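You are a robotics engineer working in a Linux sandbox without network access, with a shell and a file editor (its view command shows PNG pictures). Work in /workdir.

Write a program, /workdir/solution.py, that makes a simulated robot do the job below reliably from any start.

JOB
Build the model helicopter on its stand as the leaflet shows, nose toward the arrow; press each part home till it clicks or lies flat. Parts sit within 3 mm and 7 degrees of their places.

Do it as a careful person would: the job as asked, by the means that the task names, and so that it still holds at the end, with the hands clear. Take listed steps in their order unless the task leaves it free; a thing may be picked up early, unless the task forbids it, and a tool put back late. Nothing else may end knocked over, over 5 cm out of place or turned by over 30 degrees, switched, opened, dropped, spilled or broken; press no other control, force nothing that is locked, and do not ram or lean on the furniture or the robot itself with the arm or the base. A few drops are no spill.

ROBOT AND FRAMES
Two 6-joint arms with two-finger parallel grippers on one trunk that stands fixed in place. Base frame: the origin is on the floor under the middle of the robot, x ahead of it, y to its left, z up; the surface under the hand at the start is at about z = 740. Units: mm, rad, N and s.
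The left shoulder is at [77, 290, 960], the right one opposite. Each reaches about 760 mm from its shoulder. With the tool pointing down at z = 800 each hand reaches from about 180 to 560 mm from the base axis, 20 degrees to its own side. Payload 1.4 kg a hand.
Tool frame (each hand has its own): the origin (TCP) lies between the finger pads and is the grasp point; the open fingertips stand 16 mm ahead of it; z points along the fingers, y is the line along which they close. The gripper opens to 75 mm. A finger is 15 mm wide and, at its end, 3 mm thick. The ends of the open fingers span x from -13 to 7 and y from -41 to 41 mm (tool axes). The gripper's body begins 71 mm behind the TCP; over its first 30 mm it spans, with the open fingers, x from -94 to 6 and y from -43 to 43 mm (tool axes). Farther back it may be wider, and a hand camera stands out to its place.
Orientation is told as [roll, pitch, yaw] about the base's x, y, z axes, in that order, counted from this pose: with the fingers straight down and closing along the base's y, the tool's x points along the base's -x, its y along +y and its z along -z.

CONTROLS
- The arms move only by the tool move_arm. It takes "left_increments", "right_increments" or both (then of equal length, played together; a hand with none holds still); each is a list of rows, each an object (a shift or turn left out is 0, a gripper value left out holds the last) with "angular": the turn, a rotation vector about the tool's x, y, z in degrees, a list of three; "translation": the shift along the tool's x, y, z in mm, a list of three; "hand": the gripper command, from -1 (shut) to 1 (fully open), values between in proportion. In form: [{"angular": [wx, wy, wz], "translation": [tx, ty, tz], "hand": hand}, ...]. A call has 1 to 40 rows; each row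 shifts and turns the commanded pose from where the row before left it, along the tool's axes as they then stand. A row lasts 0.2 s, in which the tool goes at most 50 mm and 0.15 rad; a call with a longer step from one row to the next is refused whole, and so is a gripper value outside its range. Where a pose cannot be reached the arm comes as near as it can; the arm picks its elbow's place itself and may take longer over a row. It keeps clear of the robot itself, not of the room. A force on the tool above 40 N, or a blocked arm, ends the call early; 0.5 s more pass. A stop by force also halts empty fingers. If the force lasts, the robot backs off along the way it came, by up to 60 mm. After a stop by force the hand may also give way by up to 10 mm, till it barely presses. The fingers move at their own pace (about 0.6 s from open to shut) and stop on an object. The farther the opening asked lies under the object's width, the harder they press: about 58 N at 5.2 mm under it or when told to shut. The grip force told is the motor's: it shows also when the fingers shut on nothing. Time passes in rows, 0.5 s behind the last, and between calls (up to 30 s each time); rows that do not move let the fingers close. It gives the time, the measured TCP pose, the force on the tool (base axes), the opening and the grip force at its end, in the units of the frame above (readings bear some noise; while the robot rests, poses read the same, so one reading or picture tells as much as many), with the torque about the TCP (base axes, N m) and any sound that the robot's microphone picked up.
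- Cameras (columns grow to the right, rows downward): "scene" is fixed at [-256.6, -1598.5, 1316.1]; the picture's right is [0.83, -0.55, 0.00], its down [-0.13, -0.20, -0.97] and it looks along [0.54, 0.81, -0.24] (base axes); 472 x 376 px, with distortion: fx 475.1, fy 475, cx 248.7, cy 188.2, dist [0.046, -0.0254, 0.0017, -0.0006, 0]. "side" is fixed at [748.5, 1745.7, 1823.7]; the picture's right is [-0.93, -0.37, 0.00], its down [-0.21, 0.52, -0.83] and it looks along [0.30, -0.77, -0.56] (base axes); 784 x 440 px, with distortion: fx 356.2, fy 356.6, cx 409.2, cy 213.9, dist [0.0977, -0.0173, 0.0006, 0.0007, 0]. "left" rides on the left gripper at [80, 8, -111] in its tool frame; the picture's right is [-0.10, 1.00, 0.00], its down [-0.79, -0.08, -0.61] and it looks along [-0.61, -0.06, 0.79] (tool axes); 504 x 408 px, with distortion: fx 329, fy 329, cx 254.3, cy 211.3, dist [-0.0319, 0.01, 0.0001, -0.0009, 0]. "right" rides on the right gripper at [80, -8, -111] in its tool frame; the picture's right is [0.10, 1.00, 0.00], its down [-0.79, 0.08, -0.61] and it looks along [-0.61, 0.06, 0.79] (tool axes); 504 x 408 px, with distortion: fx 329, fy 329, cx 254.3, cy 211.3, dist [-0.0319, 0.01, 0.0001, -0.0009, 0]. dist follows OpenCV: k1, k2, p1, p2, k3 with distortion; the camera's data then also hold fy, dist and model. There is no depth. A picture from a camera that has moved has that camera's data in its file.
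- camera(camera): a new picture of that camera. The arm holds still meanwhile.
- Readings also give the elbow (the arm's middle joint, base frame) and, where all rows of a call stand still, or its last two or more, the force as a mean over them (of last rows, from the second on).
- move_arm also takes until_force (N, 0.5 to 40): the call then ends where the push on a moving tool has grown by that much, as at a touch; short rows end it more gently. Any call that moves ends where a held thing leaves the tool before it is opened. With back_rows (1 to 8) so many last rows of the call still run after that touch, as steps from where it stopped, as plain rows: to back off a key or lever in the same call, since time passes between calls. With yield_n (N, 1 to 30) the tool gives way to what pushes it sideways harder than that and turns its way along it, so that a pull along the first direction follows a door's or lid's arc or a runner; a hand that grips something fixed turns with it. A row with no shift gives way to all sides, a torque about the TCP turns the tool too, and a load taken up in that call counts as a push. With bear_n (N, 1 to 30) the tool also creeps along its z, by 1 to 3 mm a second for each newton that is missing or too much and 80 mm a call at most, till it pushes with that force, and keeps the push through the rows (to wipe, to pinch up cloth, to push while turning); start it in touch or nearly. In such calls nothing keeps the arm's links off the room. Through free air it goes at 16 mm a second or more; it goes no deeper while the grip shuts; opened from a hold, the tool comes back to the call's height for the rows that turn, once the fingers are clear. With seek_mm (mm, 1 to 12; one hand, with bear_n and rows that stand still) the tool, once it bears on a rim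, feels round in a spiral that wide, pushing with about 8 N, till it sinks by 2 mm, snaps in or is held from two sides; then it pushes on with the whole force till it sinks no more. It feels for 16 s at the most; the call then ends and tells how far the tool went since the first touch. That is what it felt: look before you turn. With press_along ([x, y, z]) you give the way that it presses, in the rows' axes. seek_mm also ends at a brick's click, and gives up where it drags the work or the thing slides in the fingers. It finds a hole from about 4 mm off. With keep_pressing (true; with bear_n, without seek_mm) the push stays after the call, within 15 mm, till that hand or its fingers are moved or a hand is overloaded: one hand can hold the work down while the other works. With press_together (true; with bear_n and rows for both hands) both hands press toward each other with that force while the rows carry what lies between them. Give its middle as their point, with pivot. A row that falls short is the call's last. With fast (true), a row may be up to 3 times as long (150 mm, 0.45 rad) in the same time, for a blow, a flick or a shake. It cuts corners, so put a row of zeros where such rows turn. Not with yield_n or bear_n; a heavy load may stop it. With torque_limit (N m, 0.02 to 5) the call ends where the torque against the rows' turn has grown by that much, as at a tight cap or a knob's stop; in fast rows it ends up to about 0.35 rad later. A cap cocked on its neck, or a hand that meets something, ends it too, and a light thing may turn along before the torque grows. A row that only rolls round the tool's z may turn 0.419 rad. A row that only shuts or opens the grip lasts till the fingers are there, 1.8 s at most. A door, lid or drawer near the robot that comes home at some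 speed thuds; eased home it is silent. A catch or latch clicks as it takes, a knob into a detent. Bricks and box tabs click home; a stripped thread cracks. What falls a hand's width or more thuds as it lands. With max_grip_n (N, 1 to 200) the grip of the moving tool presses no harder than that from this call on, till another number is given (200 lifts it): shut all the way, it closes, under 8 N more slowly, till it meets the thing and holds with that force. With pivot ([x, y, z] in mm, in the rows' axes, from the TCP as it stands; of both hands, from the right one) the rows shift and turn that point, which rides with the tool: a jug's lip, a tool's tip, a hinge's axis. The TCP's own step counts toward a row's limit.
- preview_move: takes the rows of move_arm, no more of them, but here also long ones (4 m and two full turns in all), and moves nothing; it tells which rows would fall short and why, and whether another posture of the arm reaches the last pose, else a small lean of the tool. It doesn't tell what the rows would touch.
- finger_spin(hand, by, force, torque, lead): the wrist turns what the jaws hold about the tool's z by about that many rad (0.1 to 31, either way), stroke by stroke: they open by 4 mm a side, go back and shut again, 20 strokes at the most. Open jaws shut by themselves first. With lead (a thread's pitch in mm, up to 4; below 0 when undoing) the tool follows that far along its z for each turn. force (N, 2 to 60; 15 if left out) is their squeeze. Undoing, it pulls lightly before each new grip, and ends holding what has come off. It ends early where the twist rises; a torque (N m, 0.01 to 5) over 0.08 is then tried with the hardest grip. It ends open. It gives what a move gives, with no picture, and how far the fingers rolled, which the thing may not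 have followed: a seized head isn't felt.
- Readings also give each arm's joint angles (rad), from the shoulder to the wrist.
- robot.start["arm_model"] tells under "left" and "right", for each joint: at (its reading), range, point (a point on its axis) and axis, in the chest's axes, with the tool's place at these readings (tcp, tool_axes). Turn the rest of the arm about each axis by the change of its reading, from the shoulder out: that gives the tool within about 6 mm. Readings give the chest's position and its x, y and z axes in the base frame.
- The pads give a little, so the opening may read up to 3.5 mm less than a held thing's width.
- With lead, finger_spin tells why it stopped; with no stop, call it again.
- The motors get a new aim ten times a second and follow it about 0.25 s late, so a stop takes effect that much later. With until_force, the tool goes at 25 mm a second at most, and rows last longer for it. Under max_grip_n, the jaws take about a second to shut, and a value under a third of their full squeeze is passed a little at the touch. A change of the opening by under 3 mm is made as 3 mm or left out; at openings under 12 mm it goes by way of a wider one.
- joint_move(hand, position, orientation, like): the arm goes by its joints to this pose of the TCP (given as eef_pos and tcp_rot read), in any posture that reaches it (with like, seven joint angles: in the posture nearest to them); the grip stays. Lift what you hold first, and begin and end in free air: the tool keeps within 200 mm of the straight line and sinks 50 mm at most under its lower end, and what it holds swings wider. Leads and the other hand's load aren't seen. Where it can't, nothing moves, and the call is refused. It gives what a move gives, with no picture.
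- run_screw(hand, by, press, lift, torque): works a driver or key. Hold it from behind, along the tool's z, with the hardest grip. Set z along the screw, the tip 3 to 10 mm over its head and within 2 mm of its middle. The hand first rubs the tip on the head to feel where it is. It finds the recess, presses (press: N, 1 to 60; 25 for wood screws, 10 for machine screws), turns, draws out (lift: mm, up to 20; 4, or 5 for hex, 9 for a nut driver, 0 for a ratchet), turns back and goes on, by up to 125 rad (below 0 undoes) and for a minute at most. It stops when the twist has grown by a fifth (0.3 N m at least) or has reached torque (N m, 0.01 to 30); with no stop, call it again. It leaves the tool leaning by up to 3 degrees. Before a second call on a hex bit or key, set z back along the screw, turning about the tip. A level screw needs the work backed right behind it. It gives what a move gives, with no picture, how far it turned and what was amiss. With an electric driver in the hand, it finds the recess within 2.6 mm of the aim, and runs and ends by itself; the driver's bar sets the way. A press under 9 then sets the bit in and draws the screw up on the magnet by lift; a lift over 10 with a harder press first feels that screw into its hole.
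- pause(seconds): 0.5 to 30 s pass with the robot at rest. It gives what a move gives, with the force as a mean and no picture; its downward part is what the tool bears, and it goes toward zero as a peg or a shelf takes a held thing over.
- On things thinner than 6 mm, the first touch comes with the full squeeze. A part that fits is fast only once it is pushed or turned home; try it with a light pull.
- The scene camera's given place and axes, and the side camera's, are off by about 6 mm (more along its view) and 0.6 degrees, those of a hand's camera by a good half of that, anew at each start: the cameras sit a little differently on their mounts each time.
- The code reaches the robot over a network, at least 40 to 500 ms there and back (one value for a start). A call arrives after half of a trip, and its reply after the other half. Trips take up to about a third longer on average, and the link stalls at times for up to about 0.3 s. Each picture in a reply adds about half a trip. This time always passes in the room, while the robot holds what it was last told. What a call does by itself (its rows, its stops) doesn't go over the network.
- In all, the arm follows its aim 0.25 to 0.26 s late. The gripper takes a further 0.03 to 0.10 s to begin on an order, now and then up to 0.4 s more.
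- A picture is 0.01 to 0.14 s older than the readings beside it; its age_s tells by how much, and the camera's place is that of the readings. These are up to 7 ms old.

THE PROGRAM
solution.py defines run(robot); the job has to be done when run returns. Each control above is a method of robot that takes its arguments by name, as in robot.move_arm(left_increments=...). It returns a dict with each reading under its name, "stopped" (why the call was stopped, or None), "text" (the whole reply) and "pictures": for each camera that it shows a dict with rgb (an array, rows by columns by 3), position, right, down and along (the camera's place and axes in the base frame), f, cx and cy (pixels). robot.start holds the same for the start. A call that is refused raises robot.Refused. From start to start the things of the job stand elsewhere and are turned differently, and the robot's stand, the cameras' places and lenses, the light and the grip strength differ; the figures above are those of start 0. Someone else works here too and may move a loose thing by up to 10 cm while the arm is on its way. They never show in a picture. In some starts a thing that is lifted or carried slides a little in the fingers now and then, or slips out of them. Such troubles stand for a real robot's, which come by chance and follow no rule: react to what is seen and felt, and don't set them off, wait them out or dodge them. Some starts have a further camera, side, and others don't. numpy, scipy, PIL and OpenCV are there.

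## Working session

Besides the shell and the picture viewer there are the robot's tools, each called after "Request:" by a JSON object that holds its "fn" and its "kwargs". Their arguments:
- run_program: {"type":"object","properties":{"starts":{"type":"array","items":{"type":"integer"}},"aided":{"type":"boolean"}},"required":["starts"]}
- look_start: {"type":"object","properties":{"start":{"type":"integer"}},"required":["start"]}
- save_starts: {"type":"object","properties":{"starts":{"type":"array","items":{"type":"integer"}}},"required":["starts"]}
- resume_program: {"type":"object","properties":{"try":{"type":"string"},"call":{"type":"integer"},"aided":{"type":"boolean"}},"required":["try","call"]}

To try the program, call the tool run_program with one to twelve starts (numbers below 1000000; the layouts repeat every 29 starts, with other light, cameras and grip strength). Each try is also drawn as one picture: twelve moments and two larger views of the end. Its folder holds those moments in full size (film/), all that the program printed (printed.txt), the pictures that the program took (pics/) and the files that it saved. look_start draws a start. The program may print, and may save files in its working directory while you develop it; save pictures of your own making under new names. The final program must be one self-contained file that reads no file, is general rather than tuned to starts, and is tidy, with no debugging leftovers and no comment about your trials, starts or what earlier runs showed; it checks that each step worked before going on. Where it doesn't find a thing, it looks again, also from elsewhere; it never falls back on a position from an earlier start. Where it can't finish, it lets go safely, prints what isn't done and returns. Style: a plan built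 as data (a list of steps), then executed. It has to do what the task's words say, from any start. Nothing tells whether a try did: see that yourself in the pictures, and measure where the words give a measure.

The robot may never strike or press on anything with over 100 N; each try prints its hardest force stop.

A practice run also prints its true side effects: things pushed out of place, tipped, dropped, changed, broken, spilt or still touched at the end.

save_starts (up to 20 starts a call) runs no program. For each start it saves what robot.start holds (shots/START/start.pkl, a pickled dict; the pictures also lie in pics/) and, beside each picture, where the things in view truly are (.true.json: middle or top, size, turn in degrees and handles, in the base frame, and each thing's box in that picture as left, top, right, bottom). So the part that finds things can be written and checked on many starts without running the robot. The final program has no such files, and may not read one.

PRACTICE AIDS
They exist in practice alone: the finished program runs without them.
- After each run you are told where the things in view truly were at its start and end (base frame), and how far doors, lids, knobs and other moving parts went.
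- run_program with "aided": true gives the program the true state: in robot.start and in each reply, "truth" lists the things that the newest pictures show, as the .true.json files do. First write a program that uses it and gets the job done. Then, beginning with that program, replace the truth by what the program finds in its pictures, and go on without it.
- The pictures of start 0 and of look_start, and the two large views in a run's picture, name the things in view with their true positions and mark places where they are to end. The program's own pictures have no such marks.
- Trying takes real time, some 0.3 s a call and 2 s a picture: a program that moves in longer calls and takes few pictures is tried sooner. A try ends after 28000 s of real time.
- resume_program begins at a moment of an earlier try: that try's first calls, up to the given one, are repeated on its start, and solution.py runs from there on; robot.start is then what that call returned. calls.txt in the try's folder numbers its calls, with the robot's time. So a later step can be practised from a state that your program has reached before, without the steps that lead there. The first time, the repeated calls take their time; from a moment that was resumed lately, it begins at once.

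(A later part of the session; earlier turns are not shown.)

```bash
cd /workdir; cat > /tmp/lay.py <<'E'
import json,glob,pickle,os
from collections import defaultdict
D=defaultdict(list)
for s in range(40):
    T={}
    for f in glob.glob(f'shots/{s}/pics/*.true.json'):
        for t in json.load(open(f))['things']:
            T[(t['name'],tuple(t['centre']))]=t
    d=pickle.load(open(f'shots/{s}/start.pkl','rb'))
    print(s,list(d['pictures']),d['left_eef_pos'],d['right_eef_pos'],len(T))
    for t in T.values(): D[t['name']].append((s,t['centre'],t['size'],t['yaw'],t['tilt']))
for k,v in D.items():
    print(k)
    for x in v:
        if x[0]<30: print('   ',*x)
E
python3 /tmp/lay.py; python3 -c "import cv2,scipy,numpy;print(cv2.__version__,scipy.__version__,numpy.__version__)"; which gcc g++ cc; python3 -c "import torch"; python3 -c "import matplotlib"; python3 -c "import numba"; python3 -c "import sklearn"
```

```text
0 ['scene', 'right', 'left', 'side'] [307.1, 128.3, 957.4] [348.8, -186.2, 956.8] 16
1 ['scene', 'right', 'left', 'side'] [336.6, 252.4, 957.6] [286.9, -425.3, 955.6] 16
2 ['scene', 'right', 'left', 'side'] [351.8, 178.4, 959.5] [306.5, -129.8, 982.3] 16
3 ['scene', 'right', 'left', 'side'] [282.0, 434.8, 1012.6] [374.4, -195.2, 957.6] 16
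4 ['scene', 'right', 'left', 'side'] [342.8, 196.8, 978.3] [303.2, -140.5, 1011.7] 16
5 ['scene', 'right', 'left', 'side'] [287.8, 421.6, 955.9] [328.1, -265.8, 1026.1] 16
6 ['scene', 'right', 'left', 'side'] [294.8, 154.2, 1027.1] [286.2, -430.0, 955.8] 16
7 ['scene', 'right', 'left', 'side'] [301.2, 147.3, 993.9] [273.5, -446.2, 1014.0] 16
8 ['scene', 'right', 'left', 'side'] [310.1, 121.3, 957.6] [306.5, -133.3, 1010.9] 16
9 ['scene', 'right', 'left', 'side'] [291.1, 417.5, 956.9] [275.1, -578.1, 957.2] 16
10 ['scene', 'right', 'left', 'side'] [312.4, 116.1, 957.5] [337.3, -205.3, 957.1] 16
11 ['scene', 'right', 'left', 'side'] [311.6, 119.2, 958.3] [304.9, -136.5, 958.4] 16
12 ['scene', 'right', 'left', 'side'] [328.3, 269.1, 957.2] [324.7, -77.3, 956.6] 16
13 ['scene', 'right', 'left', 'side'] [298.7, 402.6, 957.1] [356.4, -287.4, 958.0] 16
14 ['scene', 'right', 'left', 'side'] [269.7, 41.0, 958.9] [268.3, -580.8, 959.2] 16
15 ['scene', 'right', 'left', 'side'] [306.8, 133.0, 992.9] [339.6, -200.2, 956.9] 16
16 ['scene', 'right', 'left', 'side'] [322.0, 92.8, 958.0] [351.0, -180.1, 957.5] 16
17 ['scene', 'right', 'left', 'side'] [260.5, 460.4, 1003.4] [302.9, -137.7, 1008.4] 16
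18 ['scene', 'right', 'left', 'side'] [338.1, 203.1, 957.1] [314.9, -102.3, 956.7] 16
19 ['scene', 'right', 'left', 'side'] [291.5, 417.3, 955.7] [298.5, -255.5, 991.0] 16
20 ['scene', 'right', 'left', 'side'] [300.9, 143.1, 1007.6] [274.6, -447.2, 956.4] 16
21 ['scene', 'right', 'left', 'side'] [281.5, 432.5, 992.2] [330.8, -217.0, 957.3] 16
22 ['scene', 'right', 'left', 'side'] [264.4, 457.0, 1005.4] [258.1, -468.1, 956.9] 16
23 ['scene', 'right', 'left', 'side'] [302.7, 141.6, 991.7] [275.9, -447.4, 996.6] 16
24 ['scene', 'right', 'left', 'side'] [294.0, 409.9, 953.8] [316.6, -236.3, 957.2] 16
25 ['scene', 'right', 'left', 'side'] [304.7, 133.3, 958.8] [267.0, -455.5, 956.9] 16
26 ['scene', 'right', 'left', 'side'] [320.3, 97.2, 957.8] [343.4, -194.2, 957.8] 16
27 ['scene', 'right', 'left', 'side'] [298.1, 407.2, 995.2] [215.1, -511.9, 1009.5] 15
28 ['scene', 'right', 'left', 'side'] [314.0, 236.8, 956.6] [298.0, -410.3, 955.4] 16
29 ['scene', 'right', 'left', 'side'] [274.5, 444.4, 955.5] [292.6, -162.0, 1018.6] 16
30 ['scene', 'right', 'left', 'side'] [323.6, 225.9, 958.3] [288.5, -427.7, 956.4] 16
31 ['scene', 'right', 'left', 'side'] [305.0, 546.3, 957.8] [313.0, -113.2, 958.0] 15
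32 ['scene', 'right', 'left', 'side'] [281.4, 433.9, 957.5] [237.7, -487.9, 995.5] 16
33 ['scene', 'right', 'left', 'side'] [255.1, 465.7, 1006.2] [303.6, -140.4, 1010.7] 16
34 ['scene', 'right', 'left', 'side'] [264.5, 70.4, 1000.1] [334.2, -208.0, 988.3] 16
35 ['scene', 'right', 'left', 'side'] [351.0, 178.8, 958.0] [285.5, -428.3, 979.4] 16
36 ['scene', 'right', 'left', 'side'] [304.2, 142.3, 1016.3] [316.9, -106.2, 957.2] 16
37 ['scene', 'right', 'left', 'side'] [316.9, 102.5, 957.6] [379.0, -215.0, 956.5] 16
38 ['scene', 'right', 'left', 'side'] [291.0, 417.5, 956.9] [314.4, -236.7, 985.6] 16
39 ['scene', 'right', 'left', 'side'] [304.9, 136.7, 957.2] [336.7, -205.9, 957.0] 16
building stand
    0 [475.0, -10.0, 749.0] [180.0, 104.0, 19.0] -90.0 0
    1 [487.0, 53.0, 749.0] [180.0, 104.0, 19.0] 87.0 0
    2 [385.0, 79.0, 749.0] [180.0, 104.0, 19.0] 47.0 0
    3 [371.0, -3.0, 749.0] [180.0, 104.0, 19.0] 91.0 0
    4 [475.0, -10.0, 749.0] [180.0, 104.0, 19.0] -90.0 0
    5 [512.0, -97.0, 749.0] [180.0, 104.0, 19.0] 105.0 0
    6 [514.0, 154.0, 749.0] [180.0, 104.0, 19.0] -90.0 0
    7 [475.0, 40.0, 749.0] [180.0, 104.0, 19.0] -90.0 0
    8 [475.0, -10.0, 749.0] [180.0, 104.0, 19.0] -90.0 0
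    9 [507.0, -105.0, 749.0] [180.0, 104.0, 19.0] -100.0 0
    10 [475.0, -60.0, 749.0] [180.0, 104.0, 19.0] -90.0 0
    11 [336.0, -1.0, 749.0] [180.0, 104.0, 19.0] 162.0 0
    12 [525.0, 140.0, 749.0] [180.0, 104.0, 19.0] -90.0 0
    13 [422.0, -118.0, 749.0] [180.0, 104.0, 19.0] -76.0 0
    14 [394.0, 27.0, 749.0] [180.0, 104.0, 19.0] -4.0 0
    15 [475.0, -10.0, 749.0] [180.0, 104.0, 19.0] -90.0 0
    16 [441.0, 36.0, 749.0] [180.0, 104.0, 19.0] 6.0 0
    17 [421.0, 35.0, 749.0] [180.0, 104.0, 19.0] 165.0 0
    18 [457.0, -22.0, 749.0] [180.0, 104.0, 19.0] -89.0 0
    19 [525.0, -60.0, 749.0] [180.0, 104.0, 19.0] -90.0 0
    20 [385.0, 88.0, 749.0] [180.0, 104.0, 19.0] 161.0 0
    21 [479.0, -79.0, 749.0] [180.0, 104.0, 19.0] -89.0 0
    22 [395.0, 27.0, 749.0] [180.0, 104.0, 19.0] 8.0 0
    23 [475.0, -10.0, 749.0] [180.0, 104.0, 19.0] -90.0 0
    24 [452.0, -84.0, 749.0] [180.0, 104.0, 19.0] -83.0 0
    25 [447.0, -7.0, 749.0] [180.0, 104.0, 19.0] 96.0 0
    26 [387.0, -33.0, 749.0] [180.0, 104.0, 19.0] 21.0 0
    27 [396.0, -79.0, 749.0] [180.0, 104.0, 19.0] -180.0 0
    28 [541.0, 156.0, 749.0] [180.0, 104.0, 19.0] -90.0 0
    29 [475.0, -10.0, 749.0] [180.0, 104.0, 19.0] -90.0 0
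flight battery
    0 [559.0, 420.0, 749.0] [46.0, 24.0, 18.0] -98.0 0
    1 [570.0, 496.0, 749.0] [46.0, 24.0, 18.0] 40.0 0
    2 [394.0, 509.0, 749.0] [46.0, 24.0, 18.0] -70.0 0
    3 [585.0, 275.0, 749.0] [46.0, 24.0, 18.0] 24.0 0
    4 [486.0, 390.0, 749.0] [46.0, 24.0, 18.0] -58.0 0
    5 [659.0, 330.0, 749.0] [46.0, 24.0, 18.0] -68.0 0
    6 [430.0, 457.0, 749.0] [46.0, 24.0, 18.0] -149.0 0
    7 [572.0, 435.0, 749.0] [46.0, 24.0, 18.0] 61.0 0
    8 [486.0, 186.0, 749.0] [46.0, 24.0, 18.0] -27.0 0
    9 [287.0, 62.0, 749.0] [46.0, 24.0, 18.0] 160.0 0
    10 [485.0, 301.0, 749.0] [46.0, 24.0, 18.0] -86.0 0
    11 [274.0, 200.0, 749.0] [46.0, 24.0, 18.0] -106.0 0
    12 [587.0, 557.0, 749.0] [46.0, 24.0, 18.0] -29.0 0
    13 [512.0, 356.0, 749.0] [46.0, 24.0, 18.0] 13.0 0
    14 [512.0, 164.0, 749.0] [46.0, 24.0, 18.0] -40.0 0
    15 [305.0, 320.0, 749.0] [46.0, 24.0, 18.0] -135.0 0
    16 [329.0, 173.0, 749.0] [46.0, 24.0, 18.0] 110.0 0
    17 [374.0, 276.0, 749.0] [46.0, 24.0, 18.0] -162.0 0
    18 [504.0, 405.0, 749.0] [46.0, 24.0, 18.0] 29.0 0
    19 [570.0, 317.0, 749.0] [46.0, 24.0, 18.0] -120.0 0
    20 [608.0, 243.0, 749.0] [46.0, 24.0, 18.0] 149.0 0
    21 [586.0, 196.0, 749.0] [46.0, 24.0, 18.0] -6.0 0
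    22 [637.0, 401.0, 749.0] [46.0, 24.0, 18.0] -162.0 0
    23 [351.0, 182.0, 749.0] [46.0, 24.0, 18.0] -22.0 0
    24 [607.0, 230.0, 749.0] [46.0, 24.0, 18.0] -93.0 0
    25 [431.0, 210.0, 749.0] [46.0, 24.0, 18.0] 84.0 0
    26 [530.0, 487.0, 749.0] [46.0, 24.0, 18.0] 23.0 0
    27 [546.0, 75.0, 749.0] [46.0, 24.0, 18.0] -11.0 0
    28 [495.0, 504.0, 749.0] [46.0, 24.0, 18.0] 149.0 0
    29 [559.0, 420.0, 749.0] [46.0, 24.0, 18.0] -98.0 0
swashplate
    0 [281.0, -204.0, 746.0] [25.0, 25.0, 12.0] 137.0 0
    1 [575.0, -311.0, 746.0] [25.0, 25.0, 12.0] -176.0 0
    2 [280.0, -193.0, 746.0] [25.0, 25.0, 12.0] 14.0 0
    3 [491.0, -219.0, 746.0] [25.0, 25.0, 12.0] -7.0 0
    4 [239.0, -91.0, 746.0] [25.0, 25.0, 12.0] 29.0 0
    5 [627.0, -9.0, 746.0] [25.0, 25.0, 12.0] -63.0 0
    6 [547.0, -185.0, 746.0] [25.0, 25.0, 12.0] -60.0 0
    7 [584.0, -139.0, 746.0] [25.0, 25.0, 12.0] 14.0 0
    8 [523.0, -157.0, 746.0] [25.0, 25.0, 12.0] 105.0 0
    9 [390.0, -290.0, 746.0] [25.0, 25.0, 12.0] -87.0 0
    10 [335.0, -8.0, 746.0] [25.0, 25.0, 12.0] -117.0 0
    11 [297.0, -209.0, 746.0] [25.0, 25.0, 12.0] 68.0 0
    12 [412.0, 213.0, 746.0] [25.0, 25.0, 12.0] -156.0 0
    13 [617.0, -161.0, 746.0] [25.0, 25.0, 12.0] -118.0 0
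    14 [501.0, -446.0, 746.0] [25.0, 25.0, 12.0] 34.0 0
    15 [582.0, -111.0, 746.0] [25.0, 25.0, 12.0] 165.0 0
    16 [371.0, -177.0, 746.0] [25.0, 25.0, 12.0] 178.0 0
    17 [638.0, -78.0, 746.0] [25.0, 25.0, 12.0] 169.0 0
    18 [475.0, -249.0, 746.0] [25.0, 25.0, 12.0] -101.0 0
    19 [415.0, 58.0, 746.0] [25.0, 25.0, 12.0] 56.0 0
    20 [603.0, -362.0, 746.0] [25.0, 25.0, 12.0] 61.0 0
    21 [457.0, -369.0, 746.0] [25.0, 25.0, 12.0] 109.0 0
    22 [638.0, -348.0, 746.0] [25.0, 25.0, 12.0] -111.0 0
    23 [266.0, -30.0, 746.0] [25.0, 25.0, 12.0] 20.0 0
    24 [313.0, -111.0, 746.0] [25.0, 25.0, 12.0] 35.0 0
    25 [389.0, 142.0, 746.0] [25.0, 25.0, 12.0] 39.0 0
    26 [460.0, -262.0, 746.0] [25.0, 25.0, 12.0] -135.0 0
    27 [486.0, -325.0, 746.0] [25.0, 25.0, 12.0] -85.0 0
    28 [437.0, -39.0, 746.0] [25.0, 25.0, 12.0] -67.0 0
    29 [281.0, -204.0, 746.0] [25.0, 25.0, 12.0] 137.0 0
lower rotor
    0 [628.0, 119.0, 747.0] [268.0, 26.0, 14.0] -93.0 0
    1 [627.0, 225.0, 747.0] [268.0, 26.0, 14.0] -90.0 0
    2 [627.0, 175.0, 747.0] [268.0, 26.0, 14.0] -90.0 0
    3 [621.0, 51.0, 747.0] [268.0, 26.0, 14.0] -86.0 0
    4 [633.0, 117.0, 747.0] [268.0, 26.0, 14.0] -89.0 0
    5 [677.0, 75.0, 747.0] [268.0, 26.0, 14.0] -90.0 0
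    6 [677.0, 225.0, 747.0] [268.0, 26.0, 14.0] -90.0 0
    7 [621.0, 115.0, 747.0] [268.0, 26.0, 14.0] -88.0 0
    8 [627.0, 125.0, 747.0] [268.0, 26.0, 14.0] -90.0 0
    9 [626.0, 58.0, 747.0] [268.0, 26.0, 14.0] -87.0 0
    10 [627.0, 75.0, 747.0] [268.0, 26.0, 14.0] -90.0 0
    11 [618.0, 142.0, 747.0] [268.0, 26.0, 14.0] -90.0 0
    12 [677.0, 275.0, 747.0] [268.0, 26.0, 14.0] -90.0 0
    13 [621.0, 34.0, 747.0] [268.0, 26.0, 14.0] -91.0 0
    14 [627.0, -75.0, 747.0] [268.0, 26.0, 14.0] -90.0 0
    15 [623.0, 153.0, 747.0] [268.0, 26.0, 14.0] -95.0 0
    16 [628.0, 138.0, 747.0] [268.0, 26.0, 14.0] -87.0 0
    17 [677.0, 125.0, 747.0] [268.0, 26.0, 14.0] -90.0 0
    18 [630.0, 186.0, 747.0] [268.0, 26.0, 14.0] 91.0 0
    19 [677.0, 75.0, 747.0] [268.0, 26.0, 14.0] -90.0 0
    20 [672.0, 242.0, 747.0] [268.0, 26.0, 14.0] -93.0 0
    21 [617.0, 17.0, 747.0] [268.0, 26.0, 14.0] -91.0 0
    22 [676.0, 129.0, 747.0] [268.0, 26.0, 14.0] -94.0 0
    23 [627.0, 125.0, 747.0] [268.0, 26.0, 14.0] -90.0 0
    24 [627.0, 25.0, 747.0] [268.0, 26.0, 14.0] -90.0 0
    25 [628.0, 123.0, 747.0] [268.0, 26.0, 14.0] -88.0 0
    26 [621.0, 145.0, 747.0] [268.0, 26.0, 14.0] -89.0 0
    27 [677.0, -25.0, 747.0] [268.0, 26.0, 14.0] -90.0 0
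    28 [674.0, 259.0, 747.0] [268.0, 26.0, 14.0] -91.0 0
    29 [628.0, 119.0, 747.0] [268.0, 26.0, 14.0] -93.0 0
rotor spacer
    0 [568.0, 37.0, 749.0] [15.0, 15.0, 18.0] -140.0 0
    2 [511.0, 20.0, 749.0] [15.0, 15.0, 18.0] -97.0 0
    3 [542.0, -212.0, 749.0] [15.0, 15.0, 18.0] -46.0 0
    4 [363.0, -116.0, 749.0] [15.0, 15.0, 18.0] 85.0 0
    5 [393.0, -183.0, 749.0] [15.0, 15.0, 18.0] -115.0 0
    6 [566.0, -74.0, 749.0] [15.0, 15.0, 18.0] 32.0 0
    7 [645.0, -260.0, 749.0] [15.0, 15.0, 18.0] 28.0 0
    8 [663.0, -154.0, 749.0] [15.0, 15.0, 18.0] -107.0 0
    9 [574.0, -517.0, 749.0] [15.0, 15.0, 18.0] -26.0 0
    10 [379.0, 2.0, 749.0] [15.0, 15.0, 18.0] 177.0 0
    11 [549.0, -423.0, 749.0] [15.0, 15.0, 18.0] 28.0 0
    12 [443.0, -3.0, 749.0] [15.0, 15.0, 18.0] 132.0 0
    13 [479.0, -277.0, 749.0] [15.0, 15.0, 18.0] -167.0 0
    14 [419.0, -520.0, 749.0] [15.0, 15.0, 18.0] -86.0 0
    15 [465.0, -403.0, 749.0] [15.0, 15.0, 18.0] 5.0 0
    16 [457.0, -146.0, 749.0] [15.0, 15.0, 18.0] -66.0 0
    17 [409.0, -233.0, 749.0] [15.0, 15.0, 18.0] 71.0 0
    18 [600.0, -82.0, 749.0] [15.0, 15.0, 18.0] -110.0 0
    19 [408.0, -250.0, 749.0] [15.0, 15.0, 18.0] 147.0 0
    20 [652.0, 22.0, 749.0] [15.0, 15.0, 18.0] 162.0 0
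    21 [560.0, -439.0, 749.0] [15.0, 15.0, 18.0] 81.0 0
    22 [463.0, -97.0, 749.0] [15.0, 15.0, 18.0] -85.0 0
    23 [374.0, -128.0, 749.0] [15.0, 15.0, 18.0] -127.0 0
    24 [445.0, -457.0, 749.0] [15.0, 15.0, 18.0] 14.0 0
    25 [516.0, -371.0, 749.0] [15.0, 15.0, 18.0] 36.0 0
    26 [421.0, -200.0, 749.0] [15.0, 15.0, 18.0] 102.0 0
    27 [549.0, -151.0, 749.0] [15.0, 15.0, 18.0] 104.0 0
    28 [483.0, 21.0, 749.0] [15.0, 15.0, 18.0] -87.0 0
    29 [568.0, 37.0, 749.0] [15.0, 15.0, 18.0] -140.0 0
upper rotor
    0 [649.0, -174.0, 747.0] [268.0, 26.0, 14.0] -93.0 0
    1 [643.0, -89.0, 747.0] [268.0, 26.0, 14.0] -89.0 0
    2 [644.0, -117.0, 747.0] [268.0, 26.0, 14.0] -92.0 0
    3 [662.0, -251.0, 747.0] [268.0, 26.0, 14.0] 89.0 0
    4 [651.0, -167.0, 747.0] [268.0, 26.0, 14.0] -90.0 0
    5 [717.0, -217.0, 747.0] [268.0, 26.0, 14.0] -84.0 0
    6 [700.0, -105.0, 747.0] [268.0, 26.0, 14.0] -95.0 0
    7 [473.0, -373.0, 747.0] [268.0, 26.0, 14.0] 85.0 0
    8 [315.0, -2.0, 747.0] [268.0, 26.0, 14.0] 108.0 0
    9 [653.0, -320.0, 747.0] [268.0, 26.0, 14.0] -81.0 0
    10 [665.0, -253.0, 747.0] [268.0, 26.0, 14.0] -76.0 0
    11 [664.0, -141.0, 747.0] [268.0, 26.0, 14.0] -77.0 0
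    12 [706.0, -52.0, 747.0] [268.0, 26.0, 14.0] -89.0 0
    13 [657.0, -330.0, 747.0] [268.0, 26.0, 14.0] 101.0 0
    14 [668.0, -395.0, 747.0] [268.0, 26.0, 14.0] -108.0 0
    15 [661.0, -194.0, 747.0] [268.0, 26.0, 14.0] -85.0 0
    16 [661.0, -192.0, 747.0] [268.0, 26.0, 14.0] -82.0 0
    17 [715.0, -198.0, 747.0] [268.0, 26.0, 14.0] -98.0 0
    18 [652.0, -200.0, 747.0] [268.0, 26.0, 14.0] 89.0 0
    19 [685.0, -246.0, 747.0] [268.0, 26.0, 14.0] -87.0 0
    20 [679.0, -107.0, 747.0] [268.0, 26.0, 14.0] -2.0 0
    21 [668.0, -278.0, 747.0] [268.0, 26.0, 14.0] 91.0 0
    22 [678.0, -216.0, 747.0] [268.0, 26.0, 14.0] 179.0 0
    23 [655.0, -203.0, 747.0] [268.0, 26.0, 14.0] -81.0 0
    24 [653.0, -305.0, 747.0] [268.0, 26.0, 14.0] -85.0 0
    25 [641.0, -169.0, 747.0] [268.0, 26.0, 14.0] -87.0 0
    26 [646.0, -161.0, 747.0] [268.0, 26.0, 14.0] -89.0 0
    27 [696.0, -346.0, 747.0] [268.0, 26.0, 14.0] -93.0 0
    28 [710.0, -64.0, 747.0] [268.0, 26.0, 14.0] -105.0 0
    29 [649.0, -174.0, 747.0] [268.0, 26.0, 14.0] -93.0 0
landing gear
    0 [357.0, 197.0, 757.0] [111.0, 74.0, 34.0] 132.0 0
    1 [443.0, 284.0, 757.0] [111.0, 74.0, 34.0] -59.0 0
    2 [314.0, 279.0, 757.0] [111.0, 74.0, 34.0] -175.0 0
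    3 [367.0, 193.0, 757.0] [111.0, 74.0, 34.0] 128.0 0
    4 [345.0, 199.0, 757.0] [111.0, 74.0, 34.0] 22.0 0
    5 [368.0, 144.0, 757.0] [111.0, 74.0, 34.0] -105.0 0
    6 [324.0, 327.0, 757.0] [111.0, 74.0, 34.0] 116.0 0
    7 [362.0, 261.0, 757.0] [111.0, 74.0, 34.0] 111.0 0
    8 [334.0, 228.0, 757.0] [111.0, 74.0, 34.0] 89.0 0
    9 [578.0, 362.0, 757.0] [111.0, 74.0, 34.0] 5.0 0
    10 [319.0, 346.0, 757.0] [111.0, 74.0, 34.0] -106.0 0
    11 [433.0, 211.0, 757.0] [111.0, 74.0, 34.0] 48.0 0
    12 [418.0, 451.0, 757.0] [111.0, 74.0, 34.0] 10.0 0
    13 [447.0, 97.0, 757.0] [111.0, 74.0, 34.0] -80.0 0
    14 [408.0, 182.0, 757.0] [111.0, 74.0, 34.0] -101.0 0
    15 [362.0, 156.0, 757.0] [111.0, 74.0, 34.0] 156.0 0
    16 [321.0, 294.0, 757.0] [111.0, 74.0, 34.0] -90.0 0
    17 [493.0, 216.0, 757.0] [111.0, 74.0, 34.0] 24.0 0
< truncated lines 245-274 >
....0] -68.0 0
    17 [608.0, 222.0, 758.0] [214.0, 47.0, 36.0] -91.0 0
    18 [519.0, 208.0, 758.0] [214.0, 47.0, 36.0] -74.0 0
    19 [615.0, 135.0, 758.0] [214.0, 47.0, 36.0] -90.0 0
    20 [587.0, 54.0, 758.0] [214.0, 47.0, 36.0] -84.0 0
    21 [377.0, 89.0, 758.0] [214.0, 47.0, 36.0] -172.0 0
    22 [608.0, 207.0, 758.0] [214.0, 47.0, 36.0] -90.0 0
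    23 [574.0, 178.0, 758.0] [214.0, 47.0, 36.0] -90.0 0
    24 [565.0, 78.0, 758.0] [214.0, 47.0, 36.0] -92.0 0
    25 [565.0, 185.0, 758.0] [214.0, 47.0, 36.0] -90.0 0
    26 [565.0, 185.0, 758.0] [214.0, 47.0, 36.0] -90.0 0
    27 [620.0, 37.0, 758.0] [214.0, 47.0, 36.0] -87.0 0
    28 [408.0, 400.0, 758.0] [214.0, 47.0, 36.0] -164.0 0
    29 [526.0, 211.0, 758.0] [214.0, 47.0, 36.0] -80.0 0
motor
    0 [346.0, -267.0, 749.0] [19.0, 19.0, 35.0] 82.0 90
    0 [475.0, -350.0, 749.0] [19.0, 19.0, 35.0] 86.0 90
    1 [435.0, -106.0, 749.0] [19.0, 19.0, 35.0] -14.0 90
    1 [421.0, -220.0, 749.0] [19.0, 19.0, 35.0] 170.0 90
    2 [458.0, -68.0, 749.0] [19.0, 19.0, 35.0] -64.0 90
    2 [588.0, -37.0, 749.0] [19.0, 19.0, 35.0] 139.0 90
    3 [560.0, -35.0, 749.0] [19.0, 19.0, 35.0] 159.0 90
    3 [395.0, -204.0, 749.0] [19.0, 19.0, 35.0] 58.0 90
    4 [533.0, -169.0, 749.0] [19.0, 19.0, 35.0] 156.0 90
    4 [389.0, -21.0, 749.0] [19.0, 19.0, 35.0] -73.0 90
    5 [621.0, -111.0, 749.0] [19.0, 19.0, 35.0] -63.0 90
    5 [509.0, -264.0, 749.0] [19.0, 19.0, 35.0] -87.0 90
    6 [371.0, -151.0, 749.0] [19.0, 19.0, 35.0] 32.0 90
    6 [320.0, -70.0, 749.0] [19.0, 19.0, 35.0] 90.0 90
    7 [450.0, -136.0, 749.0] [19.0, 19.0, 35.0] 74.0 90
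    7 [343.0, -314.0, 749.0] [19.0, 19.0, 35.0] 169.0 90
    8 [651.0, -85.0, 749.0] [19.0, 19.0, 35.0] 68.0 90
    8 [546.0, -376.0, 749.0] [19.0, 19.0, 35.0] 127.0 90
    9 [483.0, -268.0, 749.0] [19.0, 19.0, 35.0] 22.0 90
    9 [354.0, -480.0, 749.0] [19.0, 19.0, 35.0] 148.0 90
    10 [425.0, -196.0, 749.0] [19.0, 19.0, 35.0] 111.0 90
    10 [564.0, -118.0, 749.0] [19.0, 19.0, 35.0] 85.0 90
    11 [479.0, -136.0, 749.0] [19.0, 19.0, 35.0] 38.0 90
    11 [473.0, -338.0, 749.0] [19.0, 19.0, 35.0] -92.0 90
    12 [459.0, -95.0, 749.0] [19.0, 19.0, 35.0] -78.0 90
    12 [511.0, -270.0, 749.0] [19.0, 19.0, 35.0] 17.0 90
    13 [523.0, -211.0, 749.0] [19.0, 19.0, 35.0] 81.0 90
    13 [557.0, -299.0, 749.0] [19.0, 19.0, 35.0] 16.0 90
    14 [432.0, -574.0, 749.0] [19.0, 19.0, 35.0] 110.0 90
    14 [567.0, -371.0, 749.0] [19.0, 19.0, 35.0] 99.0 90
    15 [362.0, 40.0, 749.0] [19.0, 19.0, 35.0] 160.0 90
    15 [467.0, -158.0, 749.0] [19.0, 19.0, 35.0] -20.0 90
    16 [240.0, -93.0, 749.0] [19.0, 19.0, 35.0] 132.0 90
    16 [354.0, -251.0, 749.0] [19.0, 19.0, 35.0] -4.0 90
    17 [634.0, 0.0, 749.0] [19.0, 19.0, 35.0] 98.0 90
    17 [436.0, -168.0, 749.0] [19.0, 19.0, 35.0] 131.0 90
    18 [365.0, 92.0, 749.0] [19.0, 19.0, 35.0] 8.0 90
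    18 [316.0, -30.0, 749.0] [19.0, 19.0, 35.0] 61.0 90
    19 [364.0, -181.0, 749.0] [19.0, 19.0, 35.0] 65.0 90
    19 [413.0, -301.0, 749.0] [19.0, 19.0, 35.0] -45.0 90
    20 [497.0, -73.0, 749.0] [19.0, 19.0, 35.0] -135.0 90
    20 [440.0, -235.0, 749.0] [19.0, 19.0, 35.0] 12.0 90
    21 [326.0, -439.0, 749.0] [19.0, 19.0, 35.0] -100.0 90
    21 [391.0, -185.0, 749.0] [19.0, 19.0, 35.0] -41.0 90
    22 [341.0, -228.0, 749.0] [19.0, 19.0, 35.0] -1.0 90
    22 [432.0, -291.0, 749.0] [19.0, 19.0, 35.0] 176.0 90
    23 [479.0, -311.0, 749.0] [19.0, 19.0, 35.0] 130.0 90
    23 [370.0, 79.0, 749.0] [19.0, 19.0, 35.0] -82.0 90
    24 [523.0, -264.0, 749.0] [19.0, 19.0, 35.0] 37.0 90
    24 [581.0, -311.0, 749.0] [19.0, 19.0, 35.0] 14.0 90
    25 [532.0, -175.0, 749.0] [19.0, 19.0, 35.0] 76.0 90
    25 [341.0, -177.0, 749.0] [19.0, 19.0, 35.0] 147.0 90
    26 [486.0, -164.0, 749.0] [19.0, 19.0, 35.0] 62.0 90
    26 [516.0, -253.0, 749.0] [19.0, 19.0, 35.0] 146.0 90
    27 [605.0, -338.0, 749.0] [19.0, 19.0, 35.0] 129.0 90
    27 [499.0, -441.0, 749.0] [19.0, 19.0, 35.0] -80.0 90
    28 [418.0, 120.0, 749.0] [19.0, 19.0, 35.0] -25.0 90
    28 [518.0, -114.0, 749.0] [19.0, 19.0, 35.0] 147.0 90
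    29 [346.0, -267.0, 749.0] [19.0, 19.0, 35.0] 82.0 90
    29 [475.0, -350.0, 749.0] [19.0, 19.0, 35.0] 86.0 90
main shaft
    0 [566.0, -383.0, 756.0] [48.0, 48.0, 107.0] 164.0 105
    1 [496.0, -149.0, 756.0] [48.0, 48.0, 107.0] -132.0 105
    2 [533.0, -238.0, 756.0] [48.0, 48.0, 107.0] -3.0 105
    3 [611.0, -355.0, 756.0] [48.0, 48.0, 107.0] -2.0 105
    4 [557.0, -200.0, 756.0] [48.0, 48.0, 107.0] 107.0 105
    5 [301.0, -251.0, 756.0] [48.0, 48.0, 107.0] -131.0 105
    6 [473.0, -171.0, 756.0] [48.0, 48.0, 107.0] -147.0 105
    7 [280.0, -181.0, 756.0] [48.0, 48.0, 107.0] -152.0 105
    8 [644.0, -367.0, 756.0] [48.0, 48.0, 107.0] -41.0 105
    9 [269.0, -288.0, 756.0] [48.0, 48.0, 107.0] -155.0 105
    10 [342.0, -253.0, 756.0] [48.0, 48.0, 107.0] 120.0 105
    11 [529.0, -184.0, 756.0] [48.0, 48.0, 107.0] 86.0 105
    12 [393.0, 79.0, 756.0] [48.0, 48.0, 107.0] -2.0 105
    13 [271.0, -238.0, 756.0] [48.0, 48.0, 107.0] 63.0 105
    14 [491.0, -338.0, 756.0] [48.0, 48.0, 107.0] 100.0 105
    15 [406.0, -332.0, 756.0] [48.0, 48.0, 107.0] -178.0 105
    16 [533.0, -289.0, 756.0] [48.0, 48.0, 107.0] -144.0 105
    17 [435.0, -329.0, 756.0] [48.0, 48.0, 107.0] -142.0 105
    18 [480.0, -259.0, 756.0] [48.0, 48.0, 107.0] -101.0 105
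    19 [545.0, -258.0, 756.0] [48.0, 48.0, 107.0] 22.0 105
    20 [712.0, -221.0, 799.0] [48.0, 48.0, 107.0] -99.0 0
    21 [570.0, -356.0, 799.0] [48.0, 48.0, 107.0] -90.0 0
    22 [513.0, -322.0, 756.0] [48.0, 48.0, 107.0] -138.0 105
    23 [200.0, -306.0, 756.0] [48.0, 48.0, 107.0] 158.0 105
    24 [326.0, -243.0, 756.0] [48.0, 48.0, 107.0] 108.0 105
    25 [578.0, -261.0, 799.0] [48.0, 48.0, 107.0] -83.0 0
    26 [612.0, -417.0, 756.0] [48.0, 48.0, 107.0] -90.0 105
    27 [358.0, -269.0, 756.0] [48.0, 48.0, 107.0] -54.0 105
    28 [517.0, -192.0, 756.0] [48.0, 48.0, 107.0] 120.0 105
    29 [566.0, -383.0, 756.0] [48.0, 48.0, 107.0] 164.0 105
receiver
    0 [551.0, -151.0, 749.0] [16.0, 22.0, 18.0] 91.0 0
    1 [508.0, -240.0, 749.0] [16.0, 22.0, 18.0] 19.0 0
    2 [314.0, -302.0, 749.0] [16.0, 22.0, 18.0] 97.0 0
    3 [415.0, -290.0, 749.0] [16.0, 22.0, 18.0] 5.0 0
    4 [332.0, -21.0, 749.0] [16.0, 22.0, 18.0] -104.0 0
    5 [626.0, -253.0, 749.0] [16.0, 22.0, 18.0] -2.0 0
    6 [581.0, -263.0, 749.0] [16.0, 22.0, 18.0] -54.0 0
    7 [628.0, -62.0, 749.0] [16.0, 22.0, 18.0] 19.0 0
    8 [498.0, -418.0, 749.0] [16.0, 22.0, 18.0] 153.0 0
    9 [401.0, -400.0, 749.0] [16.0, 22.0, 18.0] -20.0 0
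    10 [558.0, -43.0, 749.0] [16.0, 22.0, 18.0] 110.0 0
    11 [295.0, -278.0, 749.0] [16.0, 22.0, 18.0] 158.0 0
    12 [419.0, -191.0, 749.0] [16.0, 22.0, 18.0] -68.0 0
    13 [513.0, -461.0, 749.0] [16.0, 22.0, 18.0] -124.0 0
    14 [441.0, -159.0, 749.0] [16.0, 22.0, 18.0] -19.0 0
    15 [517.0, -145.0, 749.0] [16.0, 22.0, 18.0] -158.0 0
    16 [406.0, -274.0, 749.0] [16.0, 22.0, 18.0] 113.0 0
    17 [506.0, -384.0, 749.0] [16.0, 22.0, 18.0] 168.0 0
    18 [368.0, -85.0, 749.0] [16.0, 22.0, 18.0] -105.0 0
    19 [623.0, -124.0, 749.0] [16.0, 22.0, 18.0] 81.0 0
    20 [513.0, -147.0, 749.0] [16.0, 22.0, 18.0] -55.0 0
    21 [471.0, -519.0, 749.0] [16.0, 22.0, 18.0] 132.0 0
    22 [421.0, -225.0, 749.0] [16.0, 22.0, 18.0] -109.0 0
    23 [419.0, -229.0, 749.0] [16.0, 22.0, 18.0] -174.0 0
    24 [501.0, -440.0, 749.0] [16.0, 22.0, 18.0] 5.0 0
    25 [334.0, 58.0, 749.0] [16.0, 22.0, 18.0] -84.0 0
    26 [504.0, -405.0, 749.0] [16.0, 22.0, 18.0] 32.0 0
    27 [443.0, -306.0, 749.0] [16.0, 22.0, 18.0] 40.0 0
    28 [532.0, -66.0, 749.0] [16.0, 22.0, 18.0] -92.0 0
    29 [551.0, -151.0, 749.0] [16.0, 22.0, 18.0] 91.0 0
tail boom
    0 [410.0, -190.0, 757.0] [130.0, 40.0, 50.0] 169.0 90
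    1 [343.0, 124.0, 757.0] [130.0, 40.0, 50.0] 119.0 90
    2 [569.0, -326.0, 757.0] [130.0, 40.0, 50.0] -26.0 90
    3 [373.0, -388.0, 757.0] [130.0, 40.0, 50.0] -110.0 90
    4 [446.0, -216.0, 757.0] [130.0, 40.0, 50.0] -117.0 90
    5 [529.0, -378.0, 765.0] [130.0, 40.0, 50.0] -58.0 0
    6 [450.0, -315.0, 757.0] [130.0, 40.0, 50.0] 171.0 90
    7 [324.0, 76.0, 757.0] [130.0, 40.0, 50.0] 147.0 90
    8 [385.0, -182.0, 757.0] [130.0, 40.0, 50.0] -173.0 90
    9 [470.0, -394.0, 765.0] [130.0, 40.0, 50.0] -89.0 0
    10 [475.0, -359.0, 765.0] [130.0, 40.0, 50.0] -96.0 0
    11 [505.0, -6.0, 757.0] [130.0, 40.0, 50.0] 96.0 90
    12 [550.0, -119.0, 765.0] [130.0, 40.0, 50.0] -83.0 0
    13 [343.0, -406.0, 757.0] [130.0, 40.0, 50.0] -140.0 90
    14 [330.0, -421.0, 757.0] [130.0, 40.0, 50.0] 147.0 90
    15 [505.0, -277.0, 765.0] [130.0, 40.0, 50.0] -90.0 0
    16 [310.0, -359.0, 757.0] [130.0, 40.0, 50.0] 24.0 90
    17 [536.0, -271.0, 765.0] [130.0, 40.0, 50.0] -87.0 0
    18 [314.0, -243.0, 757.0] [130.0, 40.0, 50.0] -38.0 90
    19 [494.0, -410.0, 757.0] [130.0, 40.0, 50.0] -63.0 90
    20 [538.0, -244.0, 765.0] [130.0, 40.0, 50.0] -85.0 0
    21 [488.0, -253.0, 757.0] [130.0, 40.0, 50.0] 0.0 90
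    22 [419.0, -145.0, 757.0] [130.0, 40.0, 50.0] 1.0 90
    23 [509.0, -155.0, 760.0] [130.0, 40.0, 50.0] -96.0 90
    24 [439.0, -352.0, 757.0] [130.0, 40.0, 50.0] -6.0 90
    25 [451.0, -278.0, 765.0] [130.0, 40.0, 50.0] -83.0 0
    26 [334.0, -296.0, 757.0] [130.0, 40.0, 50.0] -60.0 90
    27 [501.0, -206.0, 757.0] [130.0, 40.0, 50.0] -174.0 90
    28 [317.0, 68.0, 757.0] [130.0, 40.0, 50.0] 132.0 90
    29 [410.0, -190.0, 757.0] [130.0, 40.0, 50.0] 169.0 90
canopy
    0 [473.0, 423.0, 761.0] [93.0, 47.0, 43.0] 73.0 0
    1 [378.0, 434.0, 761.0] [93.0, 47.0, 43.0] 25.0 0
    2 [569.0, 514.0, 761.0] [93.0, 47.0, 43.0] 110.0 0
    3 [461.0, 336.0, 761.0] [93.0, 47.0, 43.0] -76.0 0
    4 [313.0, 79.0, 761.0] [93.0, 47.0, 43.0] 45.0 0
    5 [408.0, 286.0, 761.0] [93.0, 47.0, 43.0] -43.0 0
    6 [326.0, 154.0, 761.0] [93.0, 47.0, 43.0] 23.0 0
    7 [355.0, 409.0, 761.0] [93.0, 47.0, 43.0] -140.0 0
    8 [480.0, 310.0, 761.0] [93.0, 47.0, 43.0] -121.0 0
    9 [450.0, 312.0, 761.0] [93.0, 47.0, 43.0] -68.0 0
    10 [492.0, 404.0, 761.0] [93.0, 47.0, 43.0] 115.0 0
    11 [465.0, 416.0, 761.0] [93.0, 47.0, 43.0] -33.0 0
    12 [458.0, 342.0, 761.0] [93.0, 47.0, 43.0] -92.0 0
    13 [314.0, 114.0, 761.0] [93.0, 47.0, 43.0] 143.0 0
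    14 [378.0, -171.0, 761.0] [93.0, 47.0, 43.0] -104.0 0
    15 [392.0, 403.0, 761.0] [93.0, 47.0, 43.0] 93.0 0
    16 [424.0, 163.0, 761.0] [93.0, 47.0, 43.0] 3.0 0
    17 [418.0, 426.0, 761.0] [93.0, 47.0, 43.0] -73.0 0
    18 [404.0, 261.0, 761.0] [93.0, 47.0, 43.0] 78.0 0
    19 [345.0, 319.0, 761.0] [93.0, 47.0, 43.0] -125.0 0
    20 [403.0, 478.0, 761.0] [93.0, 47.0, 43.0] 69.0 0
    21 [406.0, 342.0, 761.0] [93.0, 47.0, 43.0] -27.0 0
    22 [517.0, 363.0, 761.0] [93.0, 47.0, 43.0] 176.0 0
    23 [405.0, 305.0, 761.0] [93.0, 47.0, 43.0] 8.0 0
    24 [359.0, 199.0, 761.0] [93.0, 47.0, 43.0] 30.0 0
    25 [242.0, 274.0, 761.0] [93.0, 47.0, 43.0] -97.0 0
    26 [370.0, 135.0, 761.0] [93.0, 47.0, 43.0] 97.0 0
    27 [546.0, 320.0, 761.0] [93.0, 47.0, 43.0] 127.0 0
    28 [598.0, 572.0, 761.0] [93.0, 47.0, 43.0] 125.0 0
    29 [473.0, 423.0, 761.0] [93.0, 47.0, 43.0] 73.0 0
flybar
    0 [346.0, -20.0, 749.0] [144.0, 16.0, 18.0] 119.0 0
    1 [586.0, 103.0, 749.0] [144.0, 16.0, 18.0] -91.0 0
    2 [391.0, -136.0, 749.0] [144.0, 16.0, 18.0] -5.0 0
    3 [508.0, -138.0, 749.0] [144.0, 16.0, 18.0] -174.0 0
    4 [563.0, -39.0, 749.0] [144.0, 16.0, 18.0] -83.0 0
    5 [365.0, -75.0, 749.0] [144.0, 16.0, 18.0] 111.0 0
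    6 [326.0, 25.0, 749.0] [144.0, 16.0, 18.0] -53.0 0
    7 [565.0, -6.0, 749.0] [144.0, 16.0, 18.0] -86.0 0
    8 [575.0, -71.0, 749.0] [144.0, 16.0, 18.0] -93.0 0
    9 [371.0, -56.0, 749.0] [144.0, 16.0, 18.0] 123.0 0
    10 [467.0, 102.0, 749.0] [144.0, 16.0, 18.0] 141.0 0
    11 [571.0, -72.0, 749.0] [144.0, 16.0, 18.0] -92.0 0
    12 [620.0, 40.0, 749.0] [144.0, 16.0, 18.0] -105.0 0
    13 [570.0, -123.0, 749.0] [144.0, 16.0, 18.0] -90.0 0
    14 [549.0, -189.0, 749.0] [144.0, 16.0, 18.0] -97.0 0
    15 [327.0, -187.0, 749.0] [144.0, 16.0, 18.0] 95.0 0
    16 [569.0, -19.0, 749.0] [144.0, 16.0, 18.0] -83.0 0
    17 [540.0, -120.0, 749.0] [144.0, 16.0, 18.0] -37.0 0
    18 [536.0, 4.0, 749.0] [144.0, 16.0, 18.0] -88.0 0
    19 [451.0, -47.0, 749.0] [144.0, 16.0, 18.0] 91.0 0
    20 [384.0, -80.0, 749.0] [144.0, 16.0, 18.0] 2.0 0
    21 [566.0, -132.0, 749.0] [144.0, 16.0, 18.0] -96.0 0
    22 [575.0, -86.0, 749.0] [144.0, 16.0, 18.0] 135.0 0
    23 [584.0, -102.0, 749.0] [144.0, 16.0, 18.0] -95.0 0
    24 [579.0, -135.0, 749.0] [144.0, 16.0, 18.0] -82.0 0
    25 [537.0, -22.0, 749.0] [144.0, 16.0, 18.0] -87.0 0
    26 [547.0, -39.0, 749.0] [144.0, 16.0, 18.0] -84.0 0
    27 [609.0, -220.0, 749.0] [144.0, 16.0, 18.0] -101.0 0
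    28 [628.0, 92.0, 749.0] [144.0, 16.0, 18.0] -87.0 0
    29 [346.0, -20.0, 749.0] [144.0, 16.0, 18.0] 119.0 0
shaft block
    0 [572.0, -280.0, 755.0] [50.0, 40.0, 30.0] -90.0 0
    2 [572.0, -230.0, 755.0] [50.0, 40.0, 30.0] -90.0 0
    3 [572.0, -330.0, 755.0] [50.0, 40.0, 30.0] -90.0 0
    4 [572.0, -280.0, 755.0] [50.0, 40.0, 30.0] -90.0 0
    5 [622.0, -330.0, 755.0] [50.0, 40.0, 30.0] -90.0 0
    8 [572.0, -280.0, 755.0] [50.0, 40.0, 30.0] -90.0 0
    10 [572.0, -330.0, 755.0] [50.0, 40.0, 30.0] -90.0 0
    11 [572.0, -280.0, 755.0] [50.0, 40.0, 30.0] -90.0 0
    12 [622.0, -130.0, 755.0] [50.0, 40.0, 30.0] -90.0 0
    13 [572.0, -380.0, 755.0] [50.0, 40.0, 30.0] -90.0 0
    14 [572.0, -480.0, 755.0] [50.0, 40.0, 30.0] -90.0 0
    15 [572.0, -280.0, 755.0] [50.0, 40.0, 30.0] -90.0 0
    16 [536.0, -250.0, 755.0] [50.0, 40.0, 30.0] -85.0 0
    17 [622.0, -280.0, 755.0] [50.0, 40.0, 30.0] -90.0 0
    18 [572.0, -280.0, 755.0] [50.0, 40.0, 30.0] -90.0 0
    19 [622.0, -330.0, 755.0] [50.0, 40.0, 30.0] -90.0 0
    21 [570.0, -356.0, 755.0] [50.0, 40.0, 30.0] -90.0 0
    24 [572.0, -380.0, 755.0] [50.0, 40.0, 30.0] -90.0 0
    26 [572.0, -280.0, 755.0] [50.0, 40.0, 30.0] -90.0 0
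    29 [572.0, -280.0, 755.0] [50.0, 40.0, 30.0] -90.0 0
dust cover
    1 [265.0, -650.0, 779.0] [169.0, 109.0, 78.0] -90.0 0
    6 [315.0, -650.0, 779.0] [169.0, 109.0, 78.0] -90.0 0
    7 [265.0, -700.0, 779.0] [169.0, 109.0, 78.0] -90.0 0
    9 [265.0, -850.0, 779.0] [169.0, 109.0, 78.0] -90.0 0
    20 [315.0, -700.0, 779.0] [169.0, 109.0, 78.0] -90.0 0
    22 [315.0, -750.0, 779.0] [169.0, 109.0, 78.0] -90.0 0
    23 [265.0, -750.0, 779.0] [169.0, 109.0, 78.0] -90.0 0
    25 [265.0, -750.0, 779.0] [169.0, 109.0, 78.0] -90.0 0
    28 [315.0, -600.0, 779.0] [169.0, 109.0, 78.0] -90.0 0
new comb
    1 [426.0, -655.0, 756.0] [84.0, 45.0, 8.0] -90.0 0
4.12.0 1.16.1 2.3.5which: no gcc in (/usr/local/sbin:/usr/local/bin:/usr/sbin:/usr/bin:/sbin:/bin)
which: no g++ in (/usr/local/sbin:/usr/local/bin:/usr/sbin:/usr/bin:/sbin:/bin)
which: no cc in (/usr/local/sbin:/usr/local/bin:/usr/sbin:/usr/bin:/sbin:/bin)
Traceback (most recent call last):
  File "<string>", line 1, in <module>
    import torch
ModuleNotFoundError: No module named 'torch'
Traceback (most recent call last):
  File "<string>", line 1, in <module>
    import matplotlib
ModuleNotFoundError: No module named 'matplotlib'
Traceback (most recent call last):
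  File "<string>", line 1, in <module>
    import numba
ModuleNotFoundError: No module named 'numba'
Traceback (most recent call last):
  File "<string>", line 1, in <module>
    import sklearn
ModuleNotFoundError: No module named 'sklearn'
```

```bash
cd /workdir; mkdir -p v; python3 -c "
import cv2,numpy as np
a=cv2.imread('shots/0/pics/000_scene.png')[110:290,90:330]
b=cv2.imread('shots/0/pics/000_side.png')[130:310,460:700]
cv2.imwrite('v/a.png',cv2.resize(np.hstack([a,b]),None,fx=3,fy=3,interpolation=cv2.INTER_CUBIC))
"
cat > solution.py <<'E'
import numpy as np
def run(robot):
    def jm(h,p,o):
        try:
            r=robot.joint_move(hand=h,position=p,orientation=o)
            print(h,p,o,'->',r[h+'_eef_pos'],r[h+'_tcp_rot'],r['time'])
            return r
        except robot.Refused as e: print('refused',p,o,e)
    r=jm('left',[480,220,930],[0,-0.9,0]); print(r['text'])
    r=robot.camera(camera='left'); print(r['text'])
    for p,o in [([580,300,900],[0,-1.0,0]),([580,200,900],[0,-1.0,0]),([580,100,900],[0,-1.0,0]),([580,100,980],[0,-1.0,0]),([580,200,980],[0,-1.0,0]),([580,300,980],[0,-1.0,0])]:
        jm('left',p,o); robot.camera(camera='left')
    r=robot.move_arm(left_increments=[{'translation':[0,0,-20]}]); print(r['text'],list(r['pictures']))
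    r=robot.preview_move(left_increments=[{'translation':[0,0,-20]},{'translation':[0,500,0]}]); print(r)
    r=robot.pause(seconds=0.5); print(r['text'])
    print([a for a in dir(robot) if not a.startswith('_')])
E
```

```text
(no output)
```

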